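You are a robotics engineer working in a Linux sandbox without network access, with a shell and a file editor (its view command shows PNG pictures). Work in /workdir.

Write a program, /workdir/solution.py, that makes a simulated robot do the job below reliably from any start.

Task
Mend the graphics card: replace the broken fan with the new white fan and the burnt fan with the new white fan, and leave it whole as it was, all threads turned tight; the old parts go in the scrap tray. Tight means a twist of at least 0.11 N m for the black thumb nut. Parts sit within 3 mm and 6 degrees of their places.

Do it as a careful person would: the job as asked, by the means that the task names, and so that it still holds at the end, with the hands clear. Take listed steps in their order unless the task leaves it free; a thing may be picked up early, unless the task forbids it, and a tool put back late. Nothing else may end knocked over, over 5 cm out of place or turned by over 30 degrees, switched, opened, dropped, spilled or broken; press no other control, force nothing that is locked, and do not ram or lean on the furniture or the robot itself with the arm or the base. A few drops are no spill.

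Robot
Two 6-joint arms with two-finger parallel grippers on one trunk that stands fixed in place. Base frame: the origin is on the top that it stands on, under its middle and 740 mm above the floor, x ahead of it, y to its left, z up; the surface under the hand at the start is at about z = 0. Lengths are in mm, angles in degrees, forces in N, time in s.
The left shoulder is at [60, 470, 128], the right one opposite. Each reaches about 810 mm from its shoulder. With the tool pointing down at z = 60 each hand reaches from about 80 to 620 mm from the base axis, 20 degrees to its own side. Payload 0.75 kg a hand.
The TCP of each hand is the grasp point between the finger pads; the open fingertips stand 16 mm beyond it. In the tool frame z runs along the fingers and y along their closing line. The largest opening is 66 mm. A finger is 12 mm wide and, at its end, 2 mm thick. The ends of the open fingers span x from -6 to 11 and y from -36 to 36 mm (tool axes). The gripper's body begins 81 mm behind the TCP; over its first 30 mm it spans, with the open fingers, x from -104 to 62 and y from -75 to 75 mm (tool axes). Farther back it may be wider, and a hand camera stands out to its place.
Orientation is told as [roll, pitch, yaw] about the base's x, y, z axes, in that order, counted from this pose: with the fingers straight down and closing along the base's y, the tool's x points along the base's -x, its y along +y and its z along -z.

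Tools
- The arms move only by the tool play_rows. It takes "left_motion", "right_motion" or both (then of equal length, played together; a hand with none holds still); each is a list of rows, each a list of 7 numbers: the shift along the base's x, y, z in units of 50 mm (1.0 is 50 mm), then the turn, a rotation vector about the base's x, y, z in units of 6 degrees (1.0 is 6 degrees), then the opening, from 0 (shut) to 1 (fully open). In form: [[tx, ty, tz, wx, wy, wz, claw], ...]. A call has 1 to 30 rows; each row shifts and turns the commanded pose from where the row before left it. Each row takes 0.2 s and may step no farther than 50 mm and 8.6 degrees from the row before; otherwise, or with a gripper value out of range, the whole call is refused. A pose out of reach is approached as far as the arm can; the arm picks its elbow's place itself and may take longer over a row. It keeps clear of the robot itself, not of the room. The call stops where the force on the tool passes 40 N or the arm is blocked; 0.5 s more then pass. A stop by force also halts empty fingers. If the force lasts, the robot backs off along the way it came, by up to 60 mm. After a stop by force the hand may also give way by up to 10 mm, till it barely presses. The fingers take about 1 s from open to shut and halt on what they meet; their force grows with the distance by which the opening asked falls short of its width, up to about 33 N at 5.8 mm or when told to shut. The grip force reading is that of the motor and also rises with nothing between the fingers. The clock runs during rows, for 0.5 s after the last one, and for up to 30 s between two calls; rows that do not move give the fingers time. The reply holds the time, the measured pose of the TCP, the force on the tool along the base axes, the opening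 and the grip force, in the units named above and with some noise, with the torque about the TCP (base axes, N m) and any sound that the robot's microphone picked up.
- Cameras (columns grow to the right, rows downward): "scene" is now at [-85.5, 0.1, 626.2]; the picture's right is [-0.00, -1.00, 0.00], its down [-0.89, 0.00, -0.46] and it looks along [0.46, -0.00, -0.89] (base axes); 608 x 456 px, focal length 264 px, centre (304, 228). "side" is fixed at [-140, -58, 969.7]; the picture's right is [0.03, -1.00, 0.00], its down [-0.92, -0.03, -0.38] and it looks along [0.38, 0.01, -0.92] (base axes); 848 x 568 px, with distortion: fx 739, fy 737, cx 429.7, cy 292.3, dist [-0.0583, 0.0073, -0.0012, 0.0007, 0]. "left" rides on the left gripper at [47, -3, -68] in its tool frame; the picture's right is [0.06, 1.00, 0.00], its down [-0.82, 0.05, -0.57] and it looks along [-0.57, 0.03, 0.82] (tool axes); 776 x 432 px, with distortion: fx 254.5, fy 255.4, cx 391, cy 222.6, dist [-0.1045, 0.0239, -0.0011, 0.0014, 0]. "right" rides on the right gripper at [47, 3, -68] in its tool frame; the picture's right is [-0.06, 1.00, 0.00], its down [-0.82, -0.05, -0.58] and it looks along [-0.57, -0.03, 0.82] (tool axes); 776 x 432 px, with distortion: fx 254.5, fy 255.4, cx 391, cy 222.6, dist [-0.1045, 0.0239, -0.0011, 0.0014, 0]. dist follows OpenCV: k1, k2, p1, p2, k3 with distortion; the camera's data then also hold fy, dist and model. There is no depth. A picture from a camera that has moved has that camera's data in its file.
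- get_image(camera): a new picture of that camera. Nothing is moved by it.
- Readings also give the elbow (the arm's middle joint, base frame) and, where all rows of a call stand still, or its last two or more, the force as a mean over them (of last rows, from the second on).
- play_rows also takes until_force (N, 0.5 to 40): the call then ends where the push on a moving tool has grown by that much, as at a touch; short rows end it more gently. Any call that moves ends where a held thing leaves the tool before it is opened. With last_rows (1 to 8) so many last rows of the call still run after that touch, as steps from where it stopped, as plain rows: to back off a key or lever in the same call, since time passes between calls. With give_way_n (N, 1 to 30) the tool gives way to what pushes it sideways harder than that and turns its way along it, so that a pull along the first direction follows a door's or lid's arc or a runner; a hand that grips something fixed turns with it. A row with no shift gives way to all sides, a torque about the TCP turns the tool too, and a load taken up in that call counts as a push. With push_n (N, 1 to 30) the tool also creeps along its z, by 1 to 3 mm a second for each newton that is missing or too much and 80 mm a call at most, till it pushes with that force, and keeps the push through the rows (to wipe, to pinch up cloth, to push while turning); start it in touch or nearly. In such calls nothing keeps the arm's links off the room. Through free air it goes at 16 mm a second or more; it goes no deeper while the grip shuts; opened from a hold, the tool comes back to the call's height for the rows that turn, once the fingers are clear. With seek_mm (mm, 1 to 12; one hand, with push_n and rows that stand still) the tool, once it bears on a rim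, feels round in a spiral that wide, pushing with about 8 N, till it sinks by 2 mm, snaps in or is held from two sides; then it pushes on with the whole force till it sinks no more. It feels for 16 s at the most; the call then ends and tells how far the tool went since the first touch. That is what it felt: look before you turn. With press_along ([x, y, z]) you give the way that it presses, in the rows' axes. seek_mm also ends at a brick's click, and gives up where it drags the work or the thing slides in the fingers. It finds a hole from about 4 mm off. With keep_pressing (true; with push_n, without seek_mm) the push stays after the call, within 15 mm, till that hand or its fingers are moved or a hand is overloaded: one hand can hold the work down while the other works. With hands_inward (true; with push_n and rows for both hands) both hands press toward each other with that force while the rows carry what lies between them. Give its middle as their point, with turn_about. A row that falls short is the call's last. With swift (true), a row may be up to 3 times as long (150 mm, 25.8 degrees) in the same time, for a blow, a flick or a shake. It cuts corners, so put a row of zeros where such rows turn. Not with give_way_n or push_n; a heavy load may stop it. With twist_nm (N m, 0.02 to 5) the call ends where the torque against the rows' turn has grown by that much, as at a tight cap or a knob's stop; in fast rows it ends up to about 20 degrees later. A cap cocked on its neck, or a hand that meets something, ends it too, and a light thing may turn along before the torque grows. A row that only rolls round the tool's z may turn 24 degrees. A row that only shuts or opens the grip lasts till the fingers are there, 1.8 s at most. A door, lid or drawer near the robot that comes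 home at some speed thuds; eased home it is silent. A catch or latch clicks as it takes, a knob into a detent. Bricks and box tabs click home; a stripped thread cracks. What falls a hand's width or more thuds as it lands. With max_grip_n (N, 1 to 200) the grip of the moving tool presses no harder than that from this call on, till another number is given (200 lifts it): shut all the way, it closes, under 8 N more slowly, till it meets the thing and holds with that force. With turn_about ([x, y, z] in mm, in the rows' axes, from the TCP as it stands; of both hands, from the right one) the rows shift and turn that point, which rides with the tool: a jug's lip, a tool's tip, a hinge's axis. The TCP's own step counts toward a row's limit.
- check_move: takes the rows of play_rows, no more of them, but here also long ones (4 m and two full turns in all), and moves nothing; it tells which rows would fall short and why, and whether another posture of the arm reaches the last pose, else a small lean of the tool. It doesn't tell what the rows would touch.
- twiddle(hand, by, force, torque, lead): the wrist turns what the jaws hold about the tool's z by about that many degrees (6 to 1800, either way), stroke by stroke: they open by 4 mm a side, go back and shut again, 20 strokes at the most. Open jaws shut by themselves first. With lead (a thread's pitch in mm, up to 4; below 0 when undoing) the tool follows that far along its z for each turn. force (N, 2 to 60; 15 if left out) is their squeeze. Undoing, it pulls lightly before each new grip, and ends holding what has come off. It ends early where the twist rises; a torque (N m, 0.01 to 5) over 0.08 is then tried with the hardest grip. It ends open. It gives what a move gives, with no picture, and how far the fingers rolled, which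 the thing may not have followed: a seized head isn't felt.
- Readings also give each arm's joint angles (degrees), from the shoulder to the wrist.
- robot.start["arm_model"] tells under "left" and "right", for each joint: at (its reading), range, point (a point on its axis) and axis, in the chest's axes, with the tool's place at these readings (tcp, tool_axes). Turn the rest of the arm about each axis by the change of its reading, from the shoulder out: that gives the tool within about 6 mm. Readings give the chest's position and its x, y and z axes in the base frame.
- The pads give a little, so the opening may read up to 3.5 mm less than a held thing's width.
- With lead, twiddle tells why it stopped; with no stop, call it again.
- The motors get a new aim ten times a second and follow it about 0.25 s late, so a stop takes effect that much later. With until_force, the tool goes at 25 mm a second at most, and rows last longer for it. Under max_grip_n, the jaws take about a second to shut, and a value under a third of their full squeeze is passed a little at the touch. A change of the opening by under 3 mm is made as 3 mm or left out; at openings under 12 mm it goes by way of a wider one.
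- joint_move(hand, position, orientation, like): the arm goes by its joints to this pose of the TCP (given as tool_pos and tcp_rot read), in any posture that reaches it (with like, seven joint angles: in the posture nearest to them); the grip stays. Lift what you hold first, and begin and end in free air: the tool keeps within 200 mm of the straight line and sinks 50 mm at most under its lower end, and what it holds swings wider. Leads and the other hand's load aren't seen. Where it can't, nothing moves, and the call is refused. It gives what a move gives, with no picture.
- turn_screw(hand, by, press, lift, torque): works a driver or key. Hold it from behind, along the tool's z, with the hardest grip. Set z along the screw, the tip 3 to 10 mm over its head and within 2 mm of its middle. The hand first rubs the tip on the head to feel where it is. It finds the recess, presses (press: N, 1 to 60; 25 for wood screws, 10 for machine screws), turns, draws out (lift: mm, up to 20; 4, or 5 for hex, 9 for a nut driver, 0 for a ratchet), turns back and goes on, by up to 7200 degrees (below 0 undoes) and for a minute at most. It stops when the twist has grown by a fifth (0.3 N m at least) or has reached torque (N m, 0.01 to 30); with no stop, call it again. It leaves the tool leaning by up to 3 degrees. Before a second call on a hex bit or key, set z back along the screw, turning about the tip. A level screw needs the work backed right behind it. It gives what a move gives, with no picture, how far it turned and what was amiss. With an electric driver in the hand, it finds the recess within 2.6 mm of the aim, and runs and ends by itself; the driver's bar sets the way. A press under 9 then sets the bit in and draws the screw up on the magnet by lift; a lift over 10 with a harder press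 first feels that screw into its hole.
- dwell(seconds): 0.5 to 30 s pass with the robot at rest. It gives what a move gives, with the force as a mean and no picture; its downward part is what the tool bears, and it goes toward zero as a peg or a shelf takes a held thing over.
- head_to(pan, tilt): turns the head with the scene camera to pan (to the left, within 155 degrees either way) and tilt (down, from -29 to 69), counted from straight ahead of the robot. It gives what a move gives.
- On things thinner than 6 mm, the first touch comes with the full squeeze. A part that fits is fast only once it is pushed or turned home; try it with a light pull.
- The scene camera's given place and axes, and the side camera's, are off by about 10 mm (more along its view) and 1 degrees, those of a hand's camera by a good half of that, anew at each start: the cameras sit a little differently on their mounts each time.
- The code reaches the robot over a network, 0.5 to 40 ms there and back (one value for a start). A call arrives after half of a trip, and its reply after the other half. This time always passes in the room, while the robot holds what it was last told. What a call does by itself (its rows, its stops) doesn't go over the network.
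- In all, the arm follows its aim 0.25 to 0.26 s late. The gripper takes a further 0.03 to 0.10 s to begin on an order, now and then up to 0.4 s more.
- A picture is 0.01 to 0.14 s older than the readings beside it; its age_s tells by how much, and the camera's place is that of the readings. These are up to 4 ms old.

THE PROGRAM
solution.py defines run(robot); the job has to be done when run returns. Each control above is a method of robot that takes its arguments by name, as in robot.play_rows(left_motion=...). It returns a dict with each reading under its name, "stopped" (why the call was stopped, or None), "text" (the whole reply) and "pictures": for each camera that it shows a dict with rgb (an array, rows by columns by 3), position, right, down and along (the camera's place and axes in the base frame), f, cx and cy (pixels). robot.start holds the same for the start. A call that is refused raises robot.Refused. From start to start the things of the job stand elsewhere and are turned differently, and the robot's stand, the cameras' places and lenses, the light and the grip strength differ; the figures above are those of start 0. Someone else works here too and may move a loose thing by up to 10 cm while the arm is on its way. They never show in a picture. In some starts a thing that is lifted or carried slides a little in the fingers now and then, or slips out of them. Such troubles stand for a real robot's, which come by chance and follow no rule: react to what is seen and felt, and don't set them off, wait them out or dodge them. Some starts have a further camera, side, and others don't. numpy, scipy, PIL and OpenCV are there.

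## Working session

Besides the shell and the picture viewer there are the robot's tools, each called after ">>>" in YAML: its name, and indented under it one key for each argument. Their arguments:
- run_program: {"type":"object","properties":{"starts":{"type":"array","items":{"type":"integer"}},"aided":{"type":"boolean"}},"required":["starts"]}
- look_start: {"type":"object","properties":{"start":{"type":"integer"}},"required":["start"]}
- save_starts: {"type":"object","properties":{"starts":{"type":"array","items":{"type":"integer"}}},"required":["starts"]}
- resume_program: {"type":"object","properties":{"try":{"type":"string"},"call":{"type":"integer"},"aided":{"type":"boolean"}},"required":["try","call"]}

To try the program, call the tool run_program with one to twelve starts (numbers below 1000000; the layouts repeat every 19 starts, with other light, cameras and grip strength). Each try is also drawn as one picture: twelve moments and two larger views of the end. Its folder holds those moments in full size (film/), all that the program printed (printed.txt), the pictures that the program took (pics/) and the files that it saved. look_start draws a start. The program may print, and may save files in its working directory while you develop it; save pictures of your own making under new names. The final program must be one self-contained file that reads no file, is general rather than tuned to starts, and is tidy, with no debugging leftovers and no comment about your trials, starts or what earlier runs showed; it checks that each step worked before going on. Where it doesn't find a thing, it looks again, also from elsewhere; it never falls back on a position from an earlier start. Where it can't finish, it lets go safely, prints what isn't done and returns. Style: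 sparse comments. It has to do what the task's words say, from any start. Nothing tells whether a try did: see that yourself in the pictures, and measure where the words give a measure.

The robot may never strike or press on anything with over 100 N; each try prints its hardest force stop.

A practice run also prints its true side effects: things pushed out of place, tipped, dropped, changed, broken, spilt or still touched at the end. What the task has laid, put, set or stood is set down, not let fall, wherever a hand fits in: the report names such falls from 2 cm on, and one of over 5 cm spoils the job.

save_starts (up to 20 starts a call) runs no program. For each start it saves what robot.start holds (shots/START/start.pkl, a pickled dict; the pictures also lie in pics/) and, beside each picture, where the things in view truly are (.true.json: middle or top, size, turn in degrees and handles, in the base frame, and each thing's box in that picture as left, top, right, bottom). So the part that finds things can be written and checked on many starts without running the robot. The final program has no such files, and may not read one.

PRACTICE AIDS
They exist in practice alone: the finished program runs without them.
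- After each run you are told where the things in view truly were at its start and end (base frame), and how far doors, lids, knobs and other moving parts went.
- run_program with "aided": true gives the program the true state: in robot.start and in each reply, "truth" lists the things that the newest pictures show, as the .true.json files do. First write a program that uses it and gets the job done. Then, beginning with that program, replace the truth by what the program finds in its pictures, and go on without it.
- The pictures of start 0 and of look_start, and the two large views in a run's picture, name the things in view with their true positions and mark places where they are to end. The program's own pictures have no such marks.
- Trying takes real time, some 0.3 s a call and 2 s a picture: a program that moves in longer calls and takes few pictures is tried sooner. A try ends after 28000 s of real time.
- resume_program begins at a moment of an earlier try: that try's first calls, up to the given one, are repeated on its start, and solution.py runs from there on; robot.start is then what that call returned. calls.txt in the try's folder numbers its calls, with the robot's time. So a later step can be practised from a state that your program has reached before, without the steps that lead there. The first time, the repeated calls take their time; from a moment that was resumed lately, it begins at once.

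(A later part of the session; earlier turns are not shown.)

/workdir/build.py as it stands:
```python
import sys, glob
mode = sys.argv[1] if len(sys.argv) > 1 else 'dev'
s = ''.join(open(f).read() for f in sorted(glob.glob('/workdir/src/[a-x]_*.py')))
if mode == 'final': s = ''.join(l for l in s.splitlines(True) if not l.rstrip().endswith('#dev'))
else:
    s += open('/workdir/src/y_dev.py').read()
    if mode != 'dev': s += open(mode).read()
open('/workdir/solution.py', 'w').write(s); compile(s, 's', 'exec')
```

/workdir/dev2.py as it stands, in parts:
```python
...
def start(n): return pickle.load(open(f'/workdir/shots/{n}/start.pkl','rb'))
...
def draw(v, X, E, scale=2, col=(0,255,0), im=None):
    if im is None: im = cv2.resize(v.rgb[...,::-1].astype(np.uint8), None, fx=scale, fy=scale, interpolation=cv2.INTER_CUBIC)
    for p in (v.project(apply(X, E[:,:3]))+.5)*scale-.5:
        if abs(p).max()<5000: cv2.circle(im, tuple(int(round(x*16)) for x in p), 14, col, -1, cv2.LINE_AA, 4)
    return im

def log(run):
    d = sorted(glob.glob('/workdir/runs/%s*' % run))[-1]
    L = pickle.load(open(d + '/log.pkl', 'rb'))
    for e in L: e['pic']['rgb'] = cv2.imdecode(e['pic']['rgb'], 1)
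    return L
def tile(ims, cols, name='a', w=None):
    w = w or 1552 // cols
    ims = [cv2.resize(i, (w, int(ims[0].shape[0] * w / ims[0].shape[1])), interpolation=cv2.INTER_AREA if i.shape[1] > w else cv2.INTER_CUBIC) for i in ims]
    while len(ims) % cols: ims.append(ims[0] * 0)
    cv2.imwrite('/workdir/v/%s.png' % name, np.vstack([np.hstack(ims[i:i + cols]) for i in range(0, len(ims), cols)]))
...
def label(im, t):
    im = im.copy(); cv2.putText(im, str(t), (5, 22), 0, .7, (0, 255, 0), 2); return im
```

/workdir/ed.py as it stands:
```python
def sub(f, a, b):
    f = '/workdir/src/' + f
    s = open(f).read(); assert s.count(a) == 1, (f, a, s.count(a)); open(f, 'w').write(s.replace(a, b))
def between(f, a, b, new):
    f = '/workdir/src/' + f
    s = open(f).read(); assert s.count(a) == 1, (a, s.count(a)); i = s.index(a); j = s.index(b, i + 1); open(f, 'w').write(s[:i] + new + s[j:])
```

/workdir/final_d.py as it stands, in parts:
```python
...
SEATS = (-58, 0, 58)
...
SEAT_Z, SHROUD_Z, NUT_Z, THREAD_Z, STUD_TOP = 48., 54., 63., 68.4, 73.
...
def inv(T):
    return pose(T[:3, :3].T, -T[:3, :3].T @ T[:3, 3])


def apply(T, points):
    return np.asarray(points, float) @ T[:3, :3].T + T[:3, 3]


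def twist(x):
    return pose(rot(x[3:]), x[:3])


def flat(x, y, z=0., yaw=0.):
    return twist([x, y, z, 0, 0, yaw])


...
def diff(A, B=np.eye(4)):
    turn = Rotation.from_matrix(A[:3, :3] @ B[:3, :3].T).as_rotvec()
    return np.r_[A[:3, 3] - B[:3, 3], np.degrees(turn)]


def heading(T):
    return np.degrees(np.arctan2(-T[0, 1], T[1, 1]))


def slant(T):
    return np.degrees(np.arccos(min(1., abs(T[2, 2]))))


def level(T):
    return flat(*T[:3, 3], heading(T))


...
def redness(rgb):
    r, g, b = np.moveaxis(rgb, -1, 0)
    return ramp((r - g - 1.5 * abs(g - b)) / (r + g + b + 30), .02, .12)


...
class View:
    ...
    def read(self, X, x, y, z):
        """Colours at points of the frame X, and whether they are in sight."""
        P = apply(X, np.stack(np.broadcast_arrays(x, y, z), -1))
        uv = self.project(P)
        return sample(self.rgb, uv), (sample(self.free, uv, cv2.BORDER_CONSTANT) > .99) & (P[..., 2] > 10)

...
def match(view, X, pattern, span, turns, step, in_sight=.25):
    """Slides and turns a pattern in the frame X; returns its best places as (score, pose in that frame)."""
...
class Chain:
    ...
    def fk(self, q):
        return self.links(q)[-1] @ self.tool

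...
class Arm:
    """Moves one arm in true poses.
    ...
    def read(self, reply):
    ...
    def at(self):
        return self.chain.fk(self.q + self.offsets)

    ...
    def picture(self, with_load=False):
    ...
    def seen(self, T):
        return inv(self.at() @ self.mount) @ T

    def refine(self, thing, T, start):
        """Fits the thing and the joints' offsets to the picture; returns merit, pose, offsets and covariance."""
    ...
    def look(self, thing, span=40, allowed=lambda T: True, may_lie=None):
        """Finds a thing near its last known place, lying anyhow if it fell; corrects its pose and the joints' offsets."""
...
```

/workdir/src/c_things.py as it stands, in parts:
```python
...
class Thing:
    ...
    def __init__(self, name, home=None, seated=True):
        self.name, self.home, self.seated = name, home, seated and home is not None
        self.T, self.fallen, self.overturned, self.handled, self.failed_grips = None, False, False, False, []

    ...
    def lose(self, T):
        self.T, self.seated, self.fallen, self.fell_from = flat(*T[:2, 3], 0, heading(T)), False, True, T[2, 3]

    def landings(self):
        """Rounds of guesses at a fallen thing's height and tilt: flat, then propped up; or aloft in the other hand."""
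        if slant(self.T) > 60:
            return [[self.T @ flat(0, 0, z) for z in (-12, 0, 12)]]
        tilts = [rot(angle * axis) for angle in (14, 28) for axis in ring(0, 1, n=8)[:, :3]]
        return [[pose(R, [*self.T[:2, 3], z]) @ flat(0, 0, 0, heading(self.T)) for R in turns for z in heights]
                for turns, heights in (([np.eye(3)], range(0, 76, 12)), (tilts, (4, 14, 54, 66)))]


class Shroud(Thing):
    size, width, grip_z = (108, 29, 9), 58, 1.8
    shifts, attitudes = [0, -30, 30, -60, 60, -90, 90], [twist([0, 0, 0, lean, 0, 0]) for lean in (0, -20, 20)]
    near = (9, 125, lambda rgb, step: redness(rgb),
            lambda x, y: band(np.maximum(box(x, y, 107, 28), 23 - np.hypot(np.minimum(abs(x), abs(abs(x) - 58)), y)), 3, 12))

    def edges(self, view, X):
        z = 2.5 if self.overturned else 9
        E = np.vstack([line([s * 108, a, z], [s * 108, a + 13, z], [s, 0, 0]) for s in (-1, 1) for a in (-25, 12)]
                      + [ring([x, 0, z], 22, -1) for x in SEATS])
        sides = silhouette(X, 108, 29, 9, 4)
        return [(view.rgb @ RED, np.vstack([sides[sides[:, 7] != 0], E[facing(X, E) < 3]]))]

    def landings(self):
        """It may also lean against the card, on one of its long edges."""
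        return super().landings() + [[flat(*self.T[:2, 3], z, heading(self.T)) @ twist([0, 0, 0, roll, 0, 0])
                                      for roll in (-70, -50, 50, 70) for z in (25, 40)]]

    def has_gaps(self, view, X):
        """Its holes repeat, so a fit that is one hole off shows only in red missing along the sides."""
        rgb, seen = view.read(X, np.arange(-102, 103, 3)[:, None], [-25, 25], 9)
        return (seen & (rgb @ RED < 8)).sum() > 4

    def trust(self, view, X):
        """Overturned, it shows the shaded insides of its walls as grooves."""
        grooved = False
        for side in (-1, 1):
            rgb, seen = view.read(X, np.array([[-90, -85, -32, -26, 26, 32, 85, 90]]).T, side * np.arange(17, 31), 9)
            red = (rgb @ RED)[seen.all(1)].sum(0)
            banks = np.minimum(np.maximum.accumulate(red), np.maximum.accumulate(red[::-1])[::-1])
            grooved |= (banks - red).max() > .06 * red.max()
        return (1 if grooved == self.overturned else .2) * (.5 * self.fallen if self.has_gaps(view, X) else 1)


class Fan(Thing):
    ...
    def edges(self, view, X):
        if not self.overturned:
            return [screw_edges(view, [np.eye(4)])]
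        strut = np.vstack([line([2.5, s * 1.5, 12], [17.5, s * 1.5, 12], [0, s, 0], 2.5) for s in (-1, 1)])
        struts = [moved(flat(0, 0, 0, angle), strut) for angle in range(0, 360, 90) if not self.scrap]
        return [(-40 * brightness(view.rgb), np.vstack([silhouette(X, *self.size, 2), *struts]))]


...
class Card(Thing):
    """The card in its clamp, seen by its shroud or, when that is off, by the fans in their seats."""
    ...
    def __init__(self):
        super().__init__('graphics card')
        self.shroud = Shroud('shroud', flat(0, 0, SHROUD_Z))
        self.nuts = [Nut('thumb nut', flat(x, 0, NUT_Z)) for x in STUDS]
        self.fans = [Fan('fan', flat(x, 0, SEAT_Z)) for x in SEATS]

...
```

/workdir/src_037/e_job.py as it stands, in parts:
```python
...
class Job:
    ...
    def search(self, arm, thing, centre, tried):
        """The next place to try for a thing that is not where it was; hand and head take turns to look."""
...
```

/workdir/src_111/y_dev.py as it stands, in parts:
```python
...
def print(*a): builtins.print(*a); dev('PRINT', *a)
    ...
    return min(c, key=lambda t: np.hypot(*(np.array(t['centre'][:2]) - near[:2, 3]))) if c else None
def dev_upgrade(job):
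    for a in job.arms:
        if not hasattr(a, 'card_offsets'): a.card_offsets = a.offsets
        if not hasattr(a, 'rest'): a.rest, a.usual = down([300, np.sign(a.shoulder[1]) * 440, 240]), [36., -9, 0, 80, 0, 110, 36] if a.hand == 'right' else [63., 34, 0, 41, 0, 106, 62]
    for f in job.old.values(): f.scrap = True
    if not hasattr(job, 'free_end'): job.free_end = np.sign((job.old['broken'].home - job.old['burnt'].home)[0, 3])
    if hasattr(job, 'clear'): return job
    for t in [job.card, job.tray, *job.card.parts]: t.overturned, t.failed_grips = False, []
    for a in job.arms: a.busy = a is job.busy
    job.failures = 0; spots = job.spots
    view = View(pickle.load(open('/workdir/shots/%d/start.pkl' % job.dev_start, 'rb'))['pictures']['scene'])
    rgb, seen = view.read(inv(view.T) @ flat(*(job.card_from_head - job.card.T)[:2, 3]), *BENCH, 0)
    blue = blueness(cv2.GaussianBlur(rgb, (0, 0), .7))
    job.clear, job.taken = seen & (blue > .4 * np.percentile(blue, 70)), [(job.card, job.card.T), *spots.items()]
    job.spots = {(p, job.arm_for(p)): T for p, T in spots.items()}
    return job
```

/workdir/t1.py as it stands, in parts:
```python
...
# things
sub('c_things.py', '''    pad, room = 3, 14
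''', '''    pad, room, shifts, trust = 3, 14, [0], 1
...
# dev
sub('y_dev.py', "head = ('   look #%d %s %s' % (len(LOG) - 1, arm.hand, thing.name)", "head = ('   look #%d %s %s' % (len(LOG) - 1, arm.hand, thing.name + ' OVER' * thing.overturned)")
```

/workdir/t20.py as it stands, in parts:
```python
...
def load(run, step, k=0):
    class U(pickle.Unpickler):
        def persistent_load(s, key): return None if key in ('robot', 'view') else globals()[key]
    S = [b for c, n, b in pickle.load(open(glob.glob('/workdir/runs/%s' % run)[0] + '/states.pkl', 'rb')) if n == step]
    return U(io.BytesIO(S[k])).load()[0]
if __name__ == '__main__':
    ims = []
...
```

```bash
cd /workdir && cat > t27.py <<'E'
exec(open('dev2.py').read())
dev = lambda *a: None; FITS = []; dev_look = lambda *a: None
L = log('116_start242'); S = start(0)
class R: start = S
def arm_of(e):
    a = Arm(R, e['h']); a.q = a.q_seen = e['q']; a.offsets, a.mount, a.width = e['off'], e['M'], e['w']
    base = e['at'] @ inv(a.chain.fk(a.q + a.offsets)); fk = a.chain.fk; a.chain.fk = lambda q: base @ fk(q)
    a.snap = lambda: View(e['pic']); a.view = a.picture(); return a
Tt = flat(143, -59, 44, -72) @ twist([0, 0, 0, 61, 0, 0]) @ flat(0, 0, -4.5)
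if __name__ == '__main__':
    ims = []
    for i, e in enumerate(L[:14]):
        if 'h' not in e: continue
        a = arm_of(e); sh = Shroud('s'); sh.T, sh.fallen = Tt, True
        f = match(a.view, a.seen(Tt), sh.near, 30, [-4, 0, 4], 2)
        FITS.clear(); m = a.refine(sh, Tt @ f[0][1] if f else Tt, (0, 0))
        print(i, a.at()[:3, 3].round(), round(heading(a.at())), [(round(s, 2), D[:2, 3]) for s, D in f[:1]], FITS, round(m[0]), diff(m[1], Tt))
        ims.append(label(draw(a.view, a.seen(Tt), sh.edges(a.view, a.seen(Tt))[0][1], 1), i))
    tile(ims[:9], 3)
E
time python3 t27.py
```

```text
0 [ 162. -111.  135.] 95 [(np.float32(0.46), array([-10., -18.]))] [(205, 1.0, 0.3)] 184 [-10.48   2.69  -5.01  -0.32   0.06   0.53]
1 [ 165. -121.  248.] 73 [(np.float32(0.56), array([-10., -16.]))] [(192, 1.0, 0.7)] 173 [-10.09   3.86  -4.81  -0.33   0.03   0.63]
3 [153. -38. 134.] 108 [(np.float32(0.3), array([-12., -26.]))] [(154, 1.0, 0.6)] 139 [-12.3    2.57  -7.86  -0.46   0.25   0.68]
4 [ 123. -147.  136.] 95 [(np.float32(0.67), array([-10.,  -8.]))] [(196, 1.0, 0.5)] 176 [-8.51  3.82 -2.12  0.08 -0.13  0.49]
5 [167. -34. 134.] 95 [(np.float32(0.21), array([-14., -30.]))] [(135, 1.0, 0.6)] 122 [-13.18   3.95  -8.3   -0.22   0.41   0.54]
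6 [ 134. -241.  136.] 95 [(np.float32(0.67), array([-10.,  -6.]))] [(197, 1.0, 0.9)] 177 [-7.52  3.78 -1.34  0.03 -0.13  0.46]
7 [  15. -185.  135.] 94 [(np.float32(0.8), array([-8., -6.]))] [(102, 1.0, 0.4)] 92 [-7.86  2.4  -1.71  0.04 -0.2   0.67]
8 [ 162. -109.  131.] 95 [(np.float32(0.45), array([-10., -18.]))] [(205, 1.0, 0.3)] 184 [-10.28   2.68  -5.11  -0.37   0.03   0.5 ]
9 [ 165. -123.  251.] 89 [(np.float32(0.55), array([-12., -16.]))] [(197, 1.0, 1.5)] 177 [-10.32   4.91  -4.61  -0.16   0.1    0.68]
11 [150. -45. 133.] 109 [(np.float32(0.32), array([-12., -24.]))] [(159, 1.0, 0.6)] 143 [-11.78   2.77  -7.45  -0.38   0.22   0.72]
12 [ 112. -136.  136.] 95 [(np.float32(0.7), array([-10.,  -8.]))] [(189, 1.0, 0.5)] 170 [-8.64  3.77 -1.96  0.03 -0.15  0.56]
13 [190. -37. 132.] 95 [(np.float32(0.28), array([-6.,  2.]))] [(9, 0.06, 19.2)] 0 [ -5.47   0.09  -2.31  -0.76 -11.28   1.67]
real	0m3.263s
user	0m1.900s
sys	0m0.129s
```

View /workdir/v/a.png

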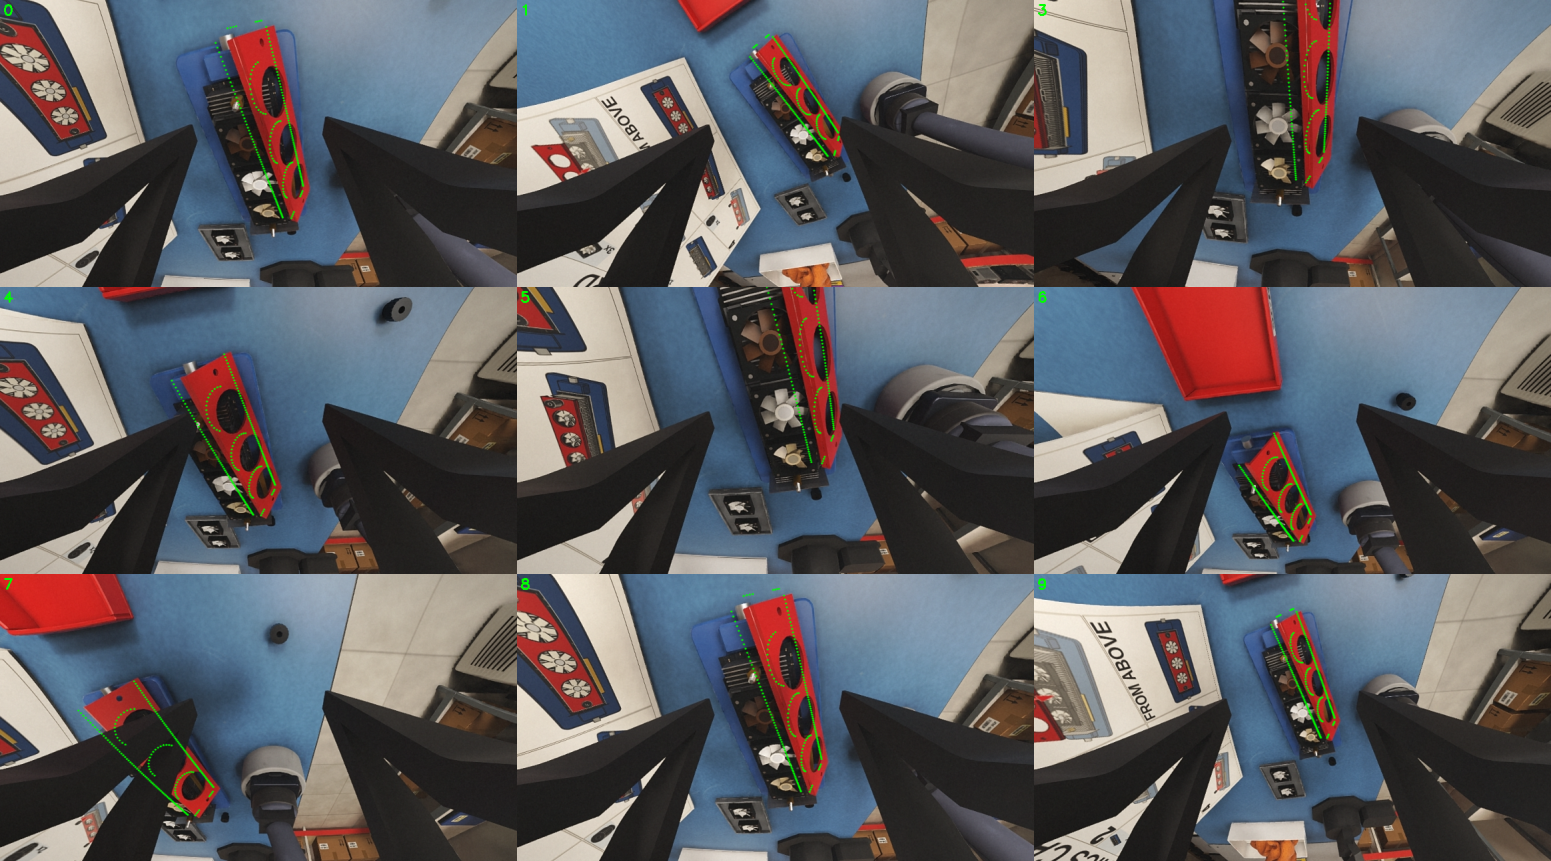

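```bash
cd /workdir && python3 - <<'E'
from ed import *
between('c_things.py', '''    def landings(self):
        """It may also lean''', '    def has_gaps', '''    def landings(self):
        """It may also stand on a long edge and lean on the card's side."""
        along = apply(inv(self.card.T), self.T[:3, 3])[0]
        return super().landings() + [[self.card.T @ twist([along, side * y, 40, -side * roll, 0, 0])]
                                     for y, roll in ((32, 60), (40, 50), (32, 75)) for side in (-1, 1)]

''')
sub('c_things.py', '''    def edges(self, view, X):
        z = 2.5 if''', '''    def __init__(self, card):
        super().__init__('shroud', flat(0, 0, SHROUD_Z))
        self.card = card

    def edges(self, view, X):
        z = 2.5 if''')
sub('c_things.py', "self.shroud = Shroud('shroud', flat(0, 0, SHROUD_Z))", "self.shroud = Shroud(self)")
sub('y_dev.py', "def dev_upgrade(job):\n", "def dev_upgrade(job):\n    job.card.shroud.card = job.card\n")
E
grep "graphics card" runs/113_start242/dev.txt | sed -n 12,16p | cut -c1-250
cat > t28.py <<'E'
exec(open('t27.py').read().split("if __name__")[0])
import re
l = [x for x in open('runs/113_start242/dev.txt').read().split('STEP scrap_fan')[0].split('\n') if 'right graphics card' in x][-1]
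c = [float(x) for x in re.search(r' T \[(.*)\]', l).group(1).split()]
card = Card(); card.T = flat(*c[:4]); print(c)
for i, e in enumerate(L[:14]):
    if 'h' not in e: continue
    a = arm_of(e); sh = card.shroud; sh.overturned = False; sh.lose(level(a.at()) @ flat(-10, 0))
    full = Shroud.landings(sh); sh.landings = lambda: full[2:] if i else full
    t = time.time(); ok = a.look(sh, 40)
    print(i, ok, sh.overturned, round(slant(sh.T)), diff(sh.T, Tt) if ok else '', round(time.time() - t, 1), flush=True)
E
timeout 500 python3 t28.py
```

```text
   look #14 left graphics card [(0.83, [0.0, 0.0, 0.0, 0.0])] [(200, 1.0, 0.1)] off [-0.1  0.   0.   1.1 -4.5  1.1] T [182.  -13.    0.  -77.9   0. ]
   look #21 right graphics card [(0.92, [-8.0, -20.0, -0.0, 0.0])] [(158, 0.99, 0.1)] off [-0.5 -0.4  0.3  4.2  1.   1.4] T [160.1  -8.4   0.  -77.4   0. ]
   look #22 right graphics card [(0.91, [2.0, 0.0, 0.0, 0.0])] [(156, 1.0, 0.1)] off [-0.5 -0.4  0.3  4.2  1.   1.4] T [160.   -8.3   0.  -77.4   0. ]
   look #23 right graphics card [(0.92, [2.0, 0.0, 0.0, 0.0])] [(201, 1.0, 0.1)] off [-0.5 -0.4  0.3  4.3  1.   1.4] T [159.7  -8.4   0.  -77.4   0. ]
   look #30 right graphics card [(0.89, [0.0, -2.0, 0.0, 0.0])] [(140, 0.96, 0.1)] off [-0.4 -0.4  0.3  4.3  1.1  1.4] T [158.8  -8.3   0.  -77.4   0. ]
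[158.6, -8.4, 0.0, -77.4, 0.0]
0 True False 61 [ 10.39 -53.43   1.45  -0.14  -0.36   0.65] 97.5
1 True False 61 [-8.87 -1.06  0.34 -0.55 -0.14  0.37] 3.9
3 False False 0  8.0
4 True False 61 [ 10.31 -54.82  -0.34  -0.37  -0.03   0.41] 1.3
5 False False 0  9.4
6 False False 0  8.5
7 False False 0  8.4
8 True False 61 [ 10.5  -53.25   1.39  -0.1   -0.37   0.63] 1.5
9 True False 61 [-7.95 -2.21  0.38 -0.67 -0.26  0.46] 3.9
11 False False 0  9.1
12 True False 61 [  9.84 -54.59  -0.3   -0.46   0.11   0.33] 1.5
13 False False 0  8.1
```

```bash
cd /workdir && python3 - <<'E'
from ed import *
sub('c_things.py', "        return (1 if grooved == self.overturned else .2) * (.5 * self.fallen if self.has_gaps(view, X) else 1)\n",
 "        return 0 if self.has_gaps(view, X) else 1 if grooved == self.overturned else .2\n")
sub('c_things.py', '''    near = (9, 125, lambda rgb, step: redness(rgb),''', '''    starts = property(lambda self: [(x, 0) for x in SEATS if self.fallen or not x])
    near = (9, 125, lambda rgb, step: redness(rgb),''')
E
sed -i 's/full\[2:\] if i else full/full[2:]/' t28.py; timeout 500 python3 t28.py
python3 - <<'E'
import pickle
o=[x for x in pickle.load(open('/workdir/v/gaps.pkl','rb')) if x[0]=='shroud']
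print('tilted looks', sum(x[7]>3 for x in o), 'max gaps', max(x[3] for x in o if x[7]>3))
E
```

```text
[158.6, -8.4, 0.0, -77.4, 0.0]
0 True False 61 [ -3.03 -17.41  -5.09  -3.4   -1.07   0.72] 1.5
1 True False 61 [-8.87 -1.06  0.34 -0.55 -0.14  0.37] 4.1
3 False False 0  7.7
4 True False 61 [ -2.43 -18.97  -8.61  -3.58  -0.83  -0.21] 1.5
5 False False 0  8.0
6 False False 0  9.1
7 False False 0  8.5
8 True False 61 [ -3.02 -17.03  -5.13  -3.41  -1.08   0.72] 1.5
9 True False 61 [-7.95 -2.21  0.38 -0.67 -0.26  0.46] 4.3
11 False False 0  8.8
12 True False 61 [ -2.69 -19.18  -8.09  -3.65  -0.78  -0.36] 1.5
13 False False 0  8.2
tilted looks 73 max gaps 0
```

```bash
cd /workdir && python3 - <<'E'
from ed import *
sub('c_things.py', '''    starts = property(lambda self: [(x, 0) for x in SEATS if self.fallen or not x])
''', '')
sub('c_things.py', '''[[self.card.T @ twist([along, side * y, 40, -side * roll, 0, 0])]
                                     for y, roll in ((32, 60), (40, 50), (32, 75)) for side in (-1, 1)]
''', '''[[self.card.T @ twist([along + x, side * y, 40, -side * roll, 0, 0])]
                                     for y, roll in ((32, 60), (40, 50), (32, 75)) for x in (0, -70, 70) for side in (-1, 1)]
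''')
E
sed -i 's/L\[:14\]/L[:7]/' t28.py; timeout 500 python3 t28.py
```

```text
[158.6, -8.4, 0.0, -77.4, 0.0]
0 True False 61 [-10.04   2.64   1.34   0.     0.04   0.37] 9.3
1 True False 61 [-7.97  2.62 -0.63 -0.2  -0.33  0.51] 4.0
3 False False 0  22.7
4 True False 61 [-8.47  0.83 -1.99 -0.37 -0.12  0.4 ] 4.2
5 False False 0  24.1
6 False False 0  23.9
```

```bash
cd /workdir && cat >> exp_x.py <<'E'
_dev_look = dev_look
MISSES = [0]
def dev_look(arm, thing, found, fits):
    _dev_look(arm, thing, found, fits); MISSES[0] += not fits
    if MISSES[0] > 260: raise RuntimeError('enough')
E
python3 build.py exp_x.py
```

```text
(no output)
```

>>> resume_program:
  try: "111_start242"
  call: 219
  aided: true

```text
start 242: the program ran to its end; ended at 390 s after 46 calls; force stops 0; side effects: none; picture: runs/117_start242/film.png
truly, at the start (base frame, mm): clamped graphics card middle [170.0, -12.0, 36.0], turned -78.0 degrees; white fan middle [234.0, 300.0, 10.0], turned -83.0 degrees; white fan middle [170.0, -12.0, 54.0], turned -78.0 degrees; white fan middle [244.0, 217.0, 10.0], turned -83.0 degrees; red shroud middle [170.0, -12.0, 59.0], turned -78.0 degrees; black thumb nut middle [149.0, 85.0, 72.0], turned -78.0 degrees; black thumb nut middle [191.0, -109.0, 72.0], turned -78.0 degrees; broken fan middle [157.0, 44.0, 54.0], turned -78.0 degrees; burnt fan middle [182.0, -69.0, 54.0], turned -78.0 degrees; vga scrap top [220.0, -303.0, 4.0], turned -83.0 degrees; graphics card leaflet middle [432.0, 4.0, 133.0], turned -96.0 degrees; scrap tray middle [220.0, -303.0, 14.0], turned -83.0 degrees; spares tray middle [239.0, 259.0, 6.0], turned -83.0 degrees
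truly, at the end (base frame, mm): clamped graphics card middle [169.0, -12.0, 36.0], turned -78.0 degrees; white fan middle [234.0, 300.0, 10.0], turned -83.0 degrees; white fan middle [169.0, -12.0, 54.0], turned -78.0 degrees; white fan middle [244.0, 217.0, 10.0], turned -83.0 degrees; red shroud middle [72.0, -208.0, 5.0], turned -93.0 degrees; black thumb nut middle [101.0, 175.0, 9.0], turned 0.0 degrees; black thumb nut middle [4.0, -209.0, 9.0], turned 36.0 degrees; broken fan middle [157.0, 44.0, 54.0], turned -78.0 degrees; burnt fan middle [182.0, -69.0, 54.0], turned -78.0 degrees; vga scrap top [220.0, -303.0, 4.0], turned -83.0 degrees; scrap tray middle [220.0, -303.0, 14.0], turned -83.0 degrees; orange staff t-shirt middle [327.0, 647.0, 48.0], its own corners (two of the hem, then the upper outer ends) [[336.0, 553.0, 8.0], [308.0, 657.0, 6.0], [457.0, 567.0, 16.0], [268.0, 578.0, 5.0]], the middle of its top edge [360.0, 758.0, 8.0], 12% lying open; yellow cloth middle [293.0, -637.0, 18.0], its own corners [[178.0, -652.0, 2.0], [280.0, -632.0, 1.0], [345.0, -559.0, 6.0], [255.0, -689.0, 2.0]], 22% lying open; spares tray middle [239.0, 259.0, 6.0], turned -83.0 degrees; wash basket middle [350.0, 655.0, 35.0], turned -90.0 degrees
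take_off_shroud: the arm falls far short of its aim
True
```

```bash
cd /workdir; grep -v "NOT SEEN" runs/117_start242/dev.txt | cut -c1-230 | head -70
```

```text
PRINT truth [([143.0, -59.0, 44.0], 61, None)]
STEP take_off_shroud t 298.1
   call 214
   look #0 right shroud [(0.57, [66.0, 16.0, 54.0, -148.0])] [(205, 1.0, 0.3)] off [-0.5 -0.4  0.2  4.3  1.   1.4] T [137.5 -54.4  40.7 -71.4  61.2]
   look #1 right shroud [(0.51, [0.0, -2.0, 0.0, 0.0])] [(162, 1.0, 0.6)] off [-0.7 -0.4  0.2  4.2  1.   1.5] T [138.8 -54.3  40.8 -71.6  61.1]
   plan 53 right yaw 180 pitch 0 [57. -0.]
   plan 53 right yaw 180 pitch 0 [57. -0.]
   plan 53 right yaw 180 pitch 0 [57. -0.]
   plan 47 right yaw 0 pitch 3 [4. 0.]
   FELL SHORT [  11.67    9.1    20.13  -36.4    -8.37 -118.76]
PRINT take_off_shroud: the arm falls far short of its aim
STEP take_off_shroud t 345.0
   call 222
   look #2 right shroud [(0.54, [0.0, 2.0, 0.0, 0.0])] [(160, 1.0, 0.4)] off [-0.7 -0.4  0.2  4.1  1.1  1.5] T [138.6 -54.2  40.8 -71.5  61.1]
   plan 53 right yaw 180 pitch 0 [57. -0.]
   plan 53 right yaw 180 pitch 0 [57. -0.]
   plan 53 right yaw 180 pitch 0 [57. -0.]
   plan 53 right yaw 180 pitch 0 [57. -0.]
   look #3 right shroud [(0.91, [2.0, -2.0, 0.0, 0.0])] [(199, 1.0, 0.1)] off [-0.9 -0.  -0.5  4.1  1.5  1. ] T [139.6 -54.   41.  -71.1  61.1]
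   settle 2 [ 0.08  0.08 -1.44 -0.12 -0.16 -0.15]
   settle 11 [ 0.7   1.52  3.47 -0.56  0.69 -0.65]
   inspect shroud [0] 177 0.98 [ 3.5  -0.06  0.73  2.57 -4.85  0.2 ]
   put shroud [-0.71 -4.43  2.36 -0.05  1.63 -2.3 ]
PRINT True
PRINT truth [([72.0, -208.0, 5.0], 0, None)]
```

View /workdir/runs/117_start242/film.png

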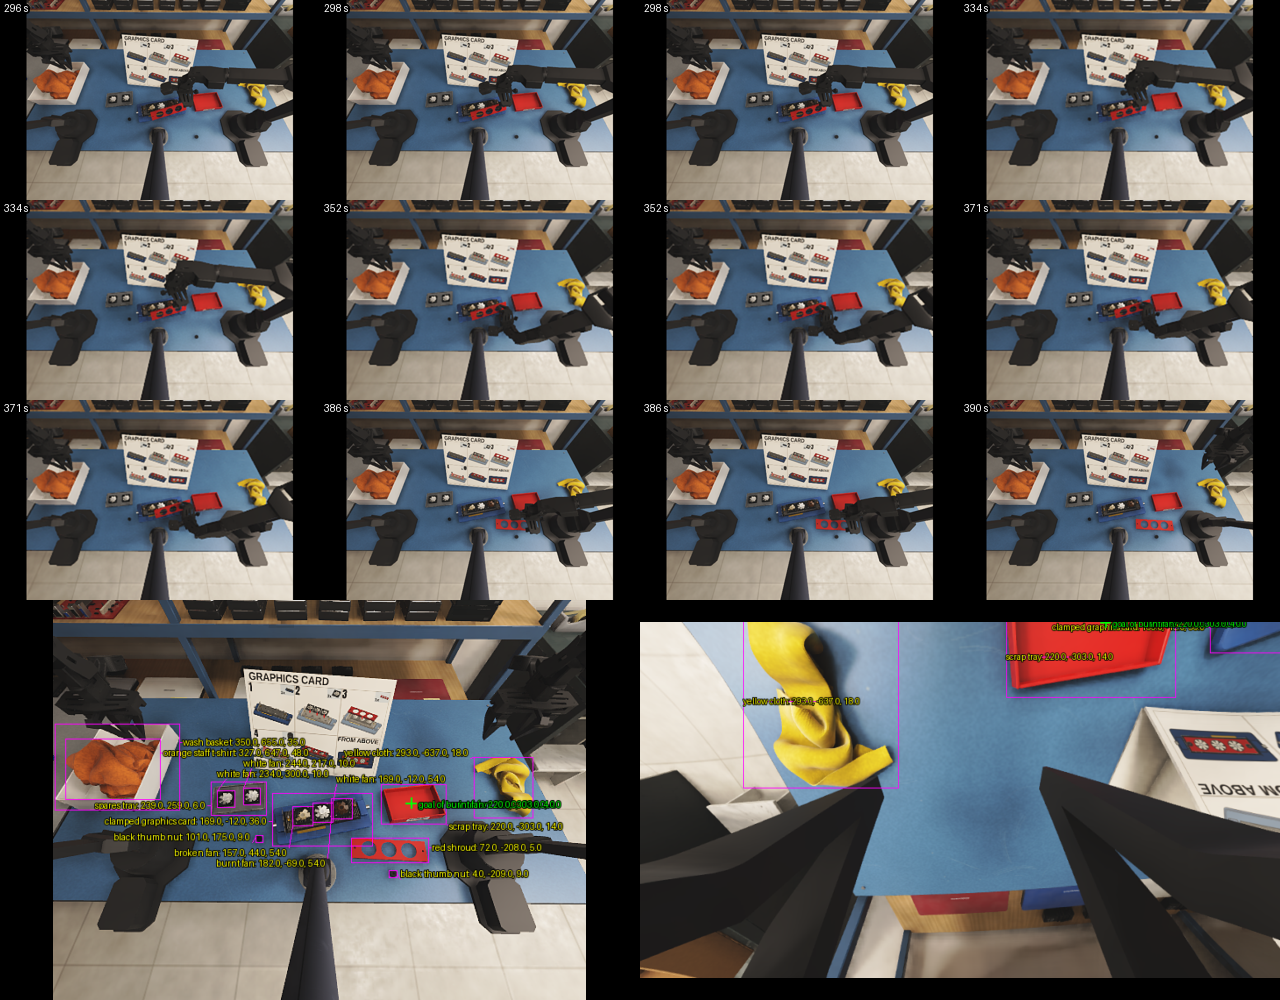

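```bash
cd /workdir && python3 build.py final && cp solution.py final_e.py && rm -rf src_118 && cp -r src src_118 && diff final_d.py final_e.py; awk 'length>130' solution.py; grep -n "dev\b\|dev(\|dev_\|FITS\|truth\|pickle\|open(" solution.py; python3 -m pyflakes solution.py 2>/dev/null
```

```text
353a354,357
>     def __init__(self, card):
>         super().__init__('shroud', flat(0, 0, SHROUD_Z))
>         self.card = card
> 
360a365,375
>     def landings(self):
>         """It may also stand on a long edge and lean on the card's side."""
>         along = apply(inv(self.card.T), self.T[:3, 3])[0]
>         return super().landings() + [[self.card.T @ twist([along + x, side * y, 40, -side * roll, 0, 0])]
>                                      for y, roll in ((32, 60), (40, 50), (32, 75)) for x in (0, -70, 70) for side in (-1, 1)]
> 
>     def has_gaps(self, view, X):
>         """Its holes repeat, so a fit that is one hole off shows only in red missing along the sides."""
>         rgb, seen = view.read(X, np.arange(-102, 103, 3)[:, None], [-25, 25], 9)
>         return (seen & (rgb @ RED < 8)).sum() > 4
> 
369c384
<         return 1 if grooved == self.overturned else .2
---
>         return 0 if self.has_gaps(view, X) else 1 if grooved == self.overturned else .2
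496c511
<         self.shroud = Shroud('shroud', flat(0, 0, SHROUD_Z))
---
>         self.shroud = Shroud(self)
1646a1662,1669
>     def check_shroud(self, arm, seat):
>         shroud = self.card.shroud
>         shroud.T = seat
>         arm.travel(seat @ flat(0, 0, 0, arm.handy_yaw(seat, 180)) @ down([-40, 0, 95]), opening=1)
>         if not arm.look(shroud) or apart(shroud.T, seat) > 15:
>             shroud.lose(shroud.T)
>             raise Trouble('the shroud does not lie in its place')
> 
1652d1674
<         shroud.seated = True
1653a1676,1677
>         self.check_shroud(arm, seat)
>         shroud.seated = True
```

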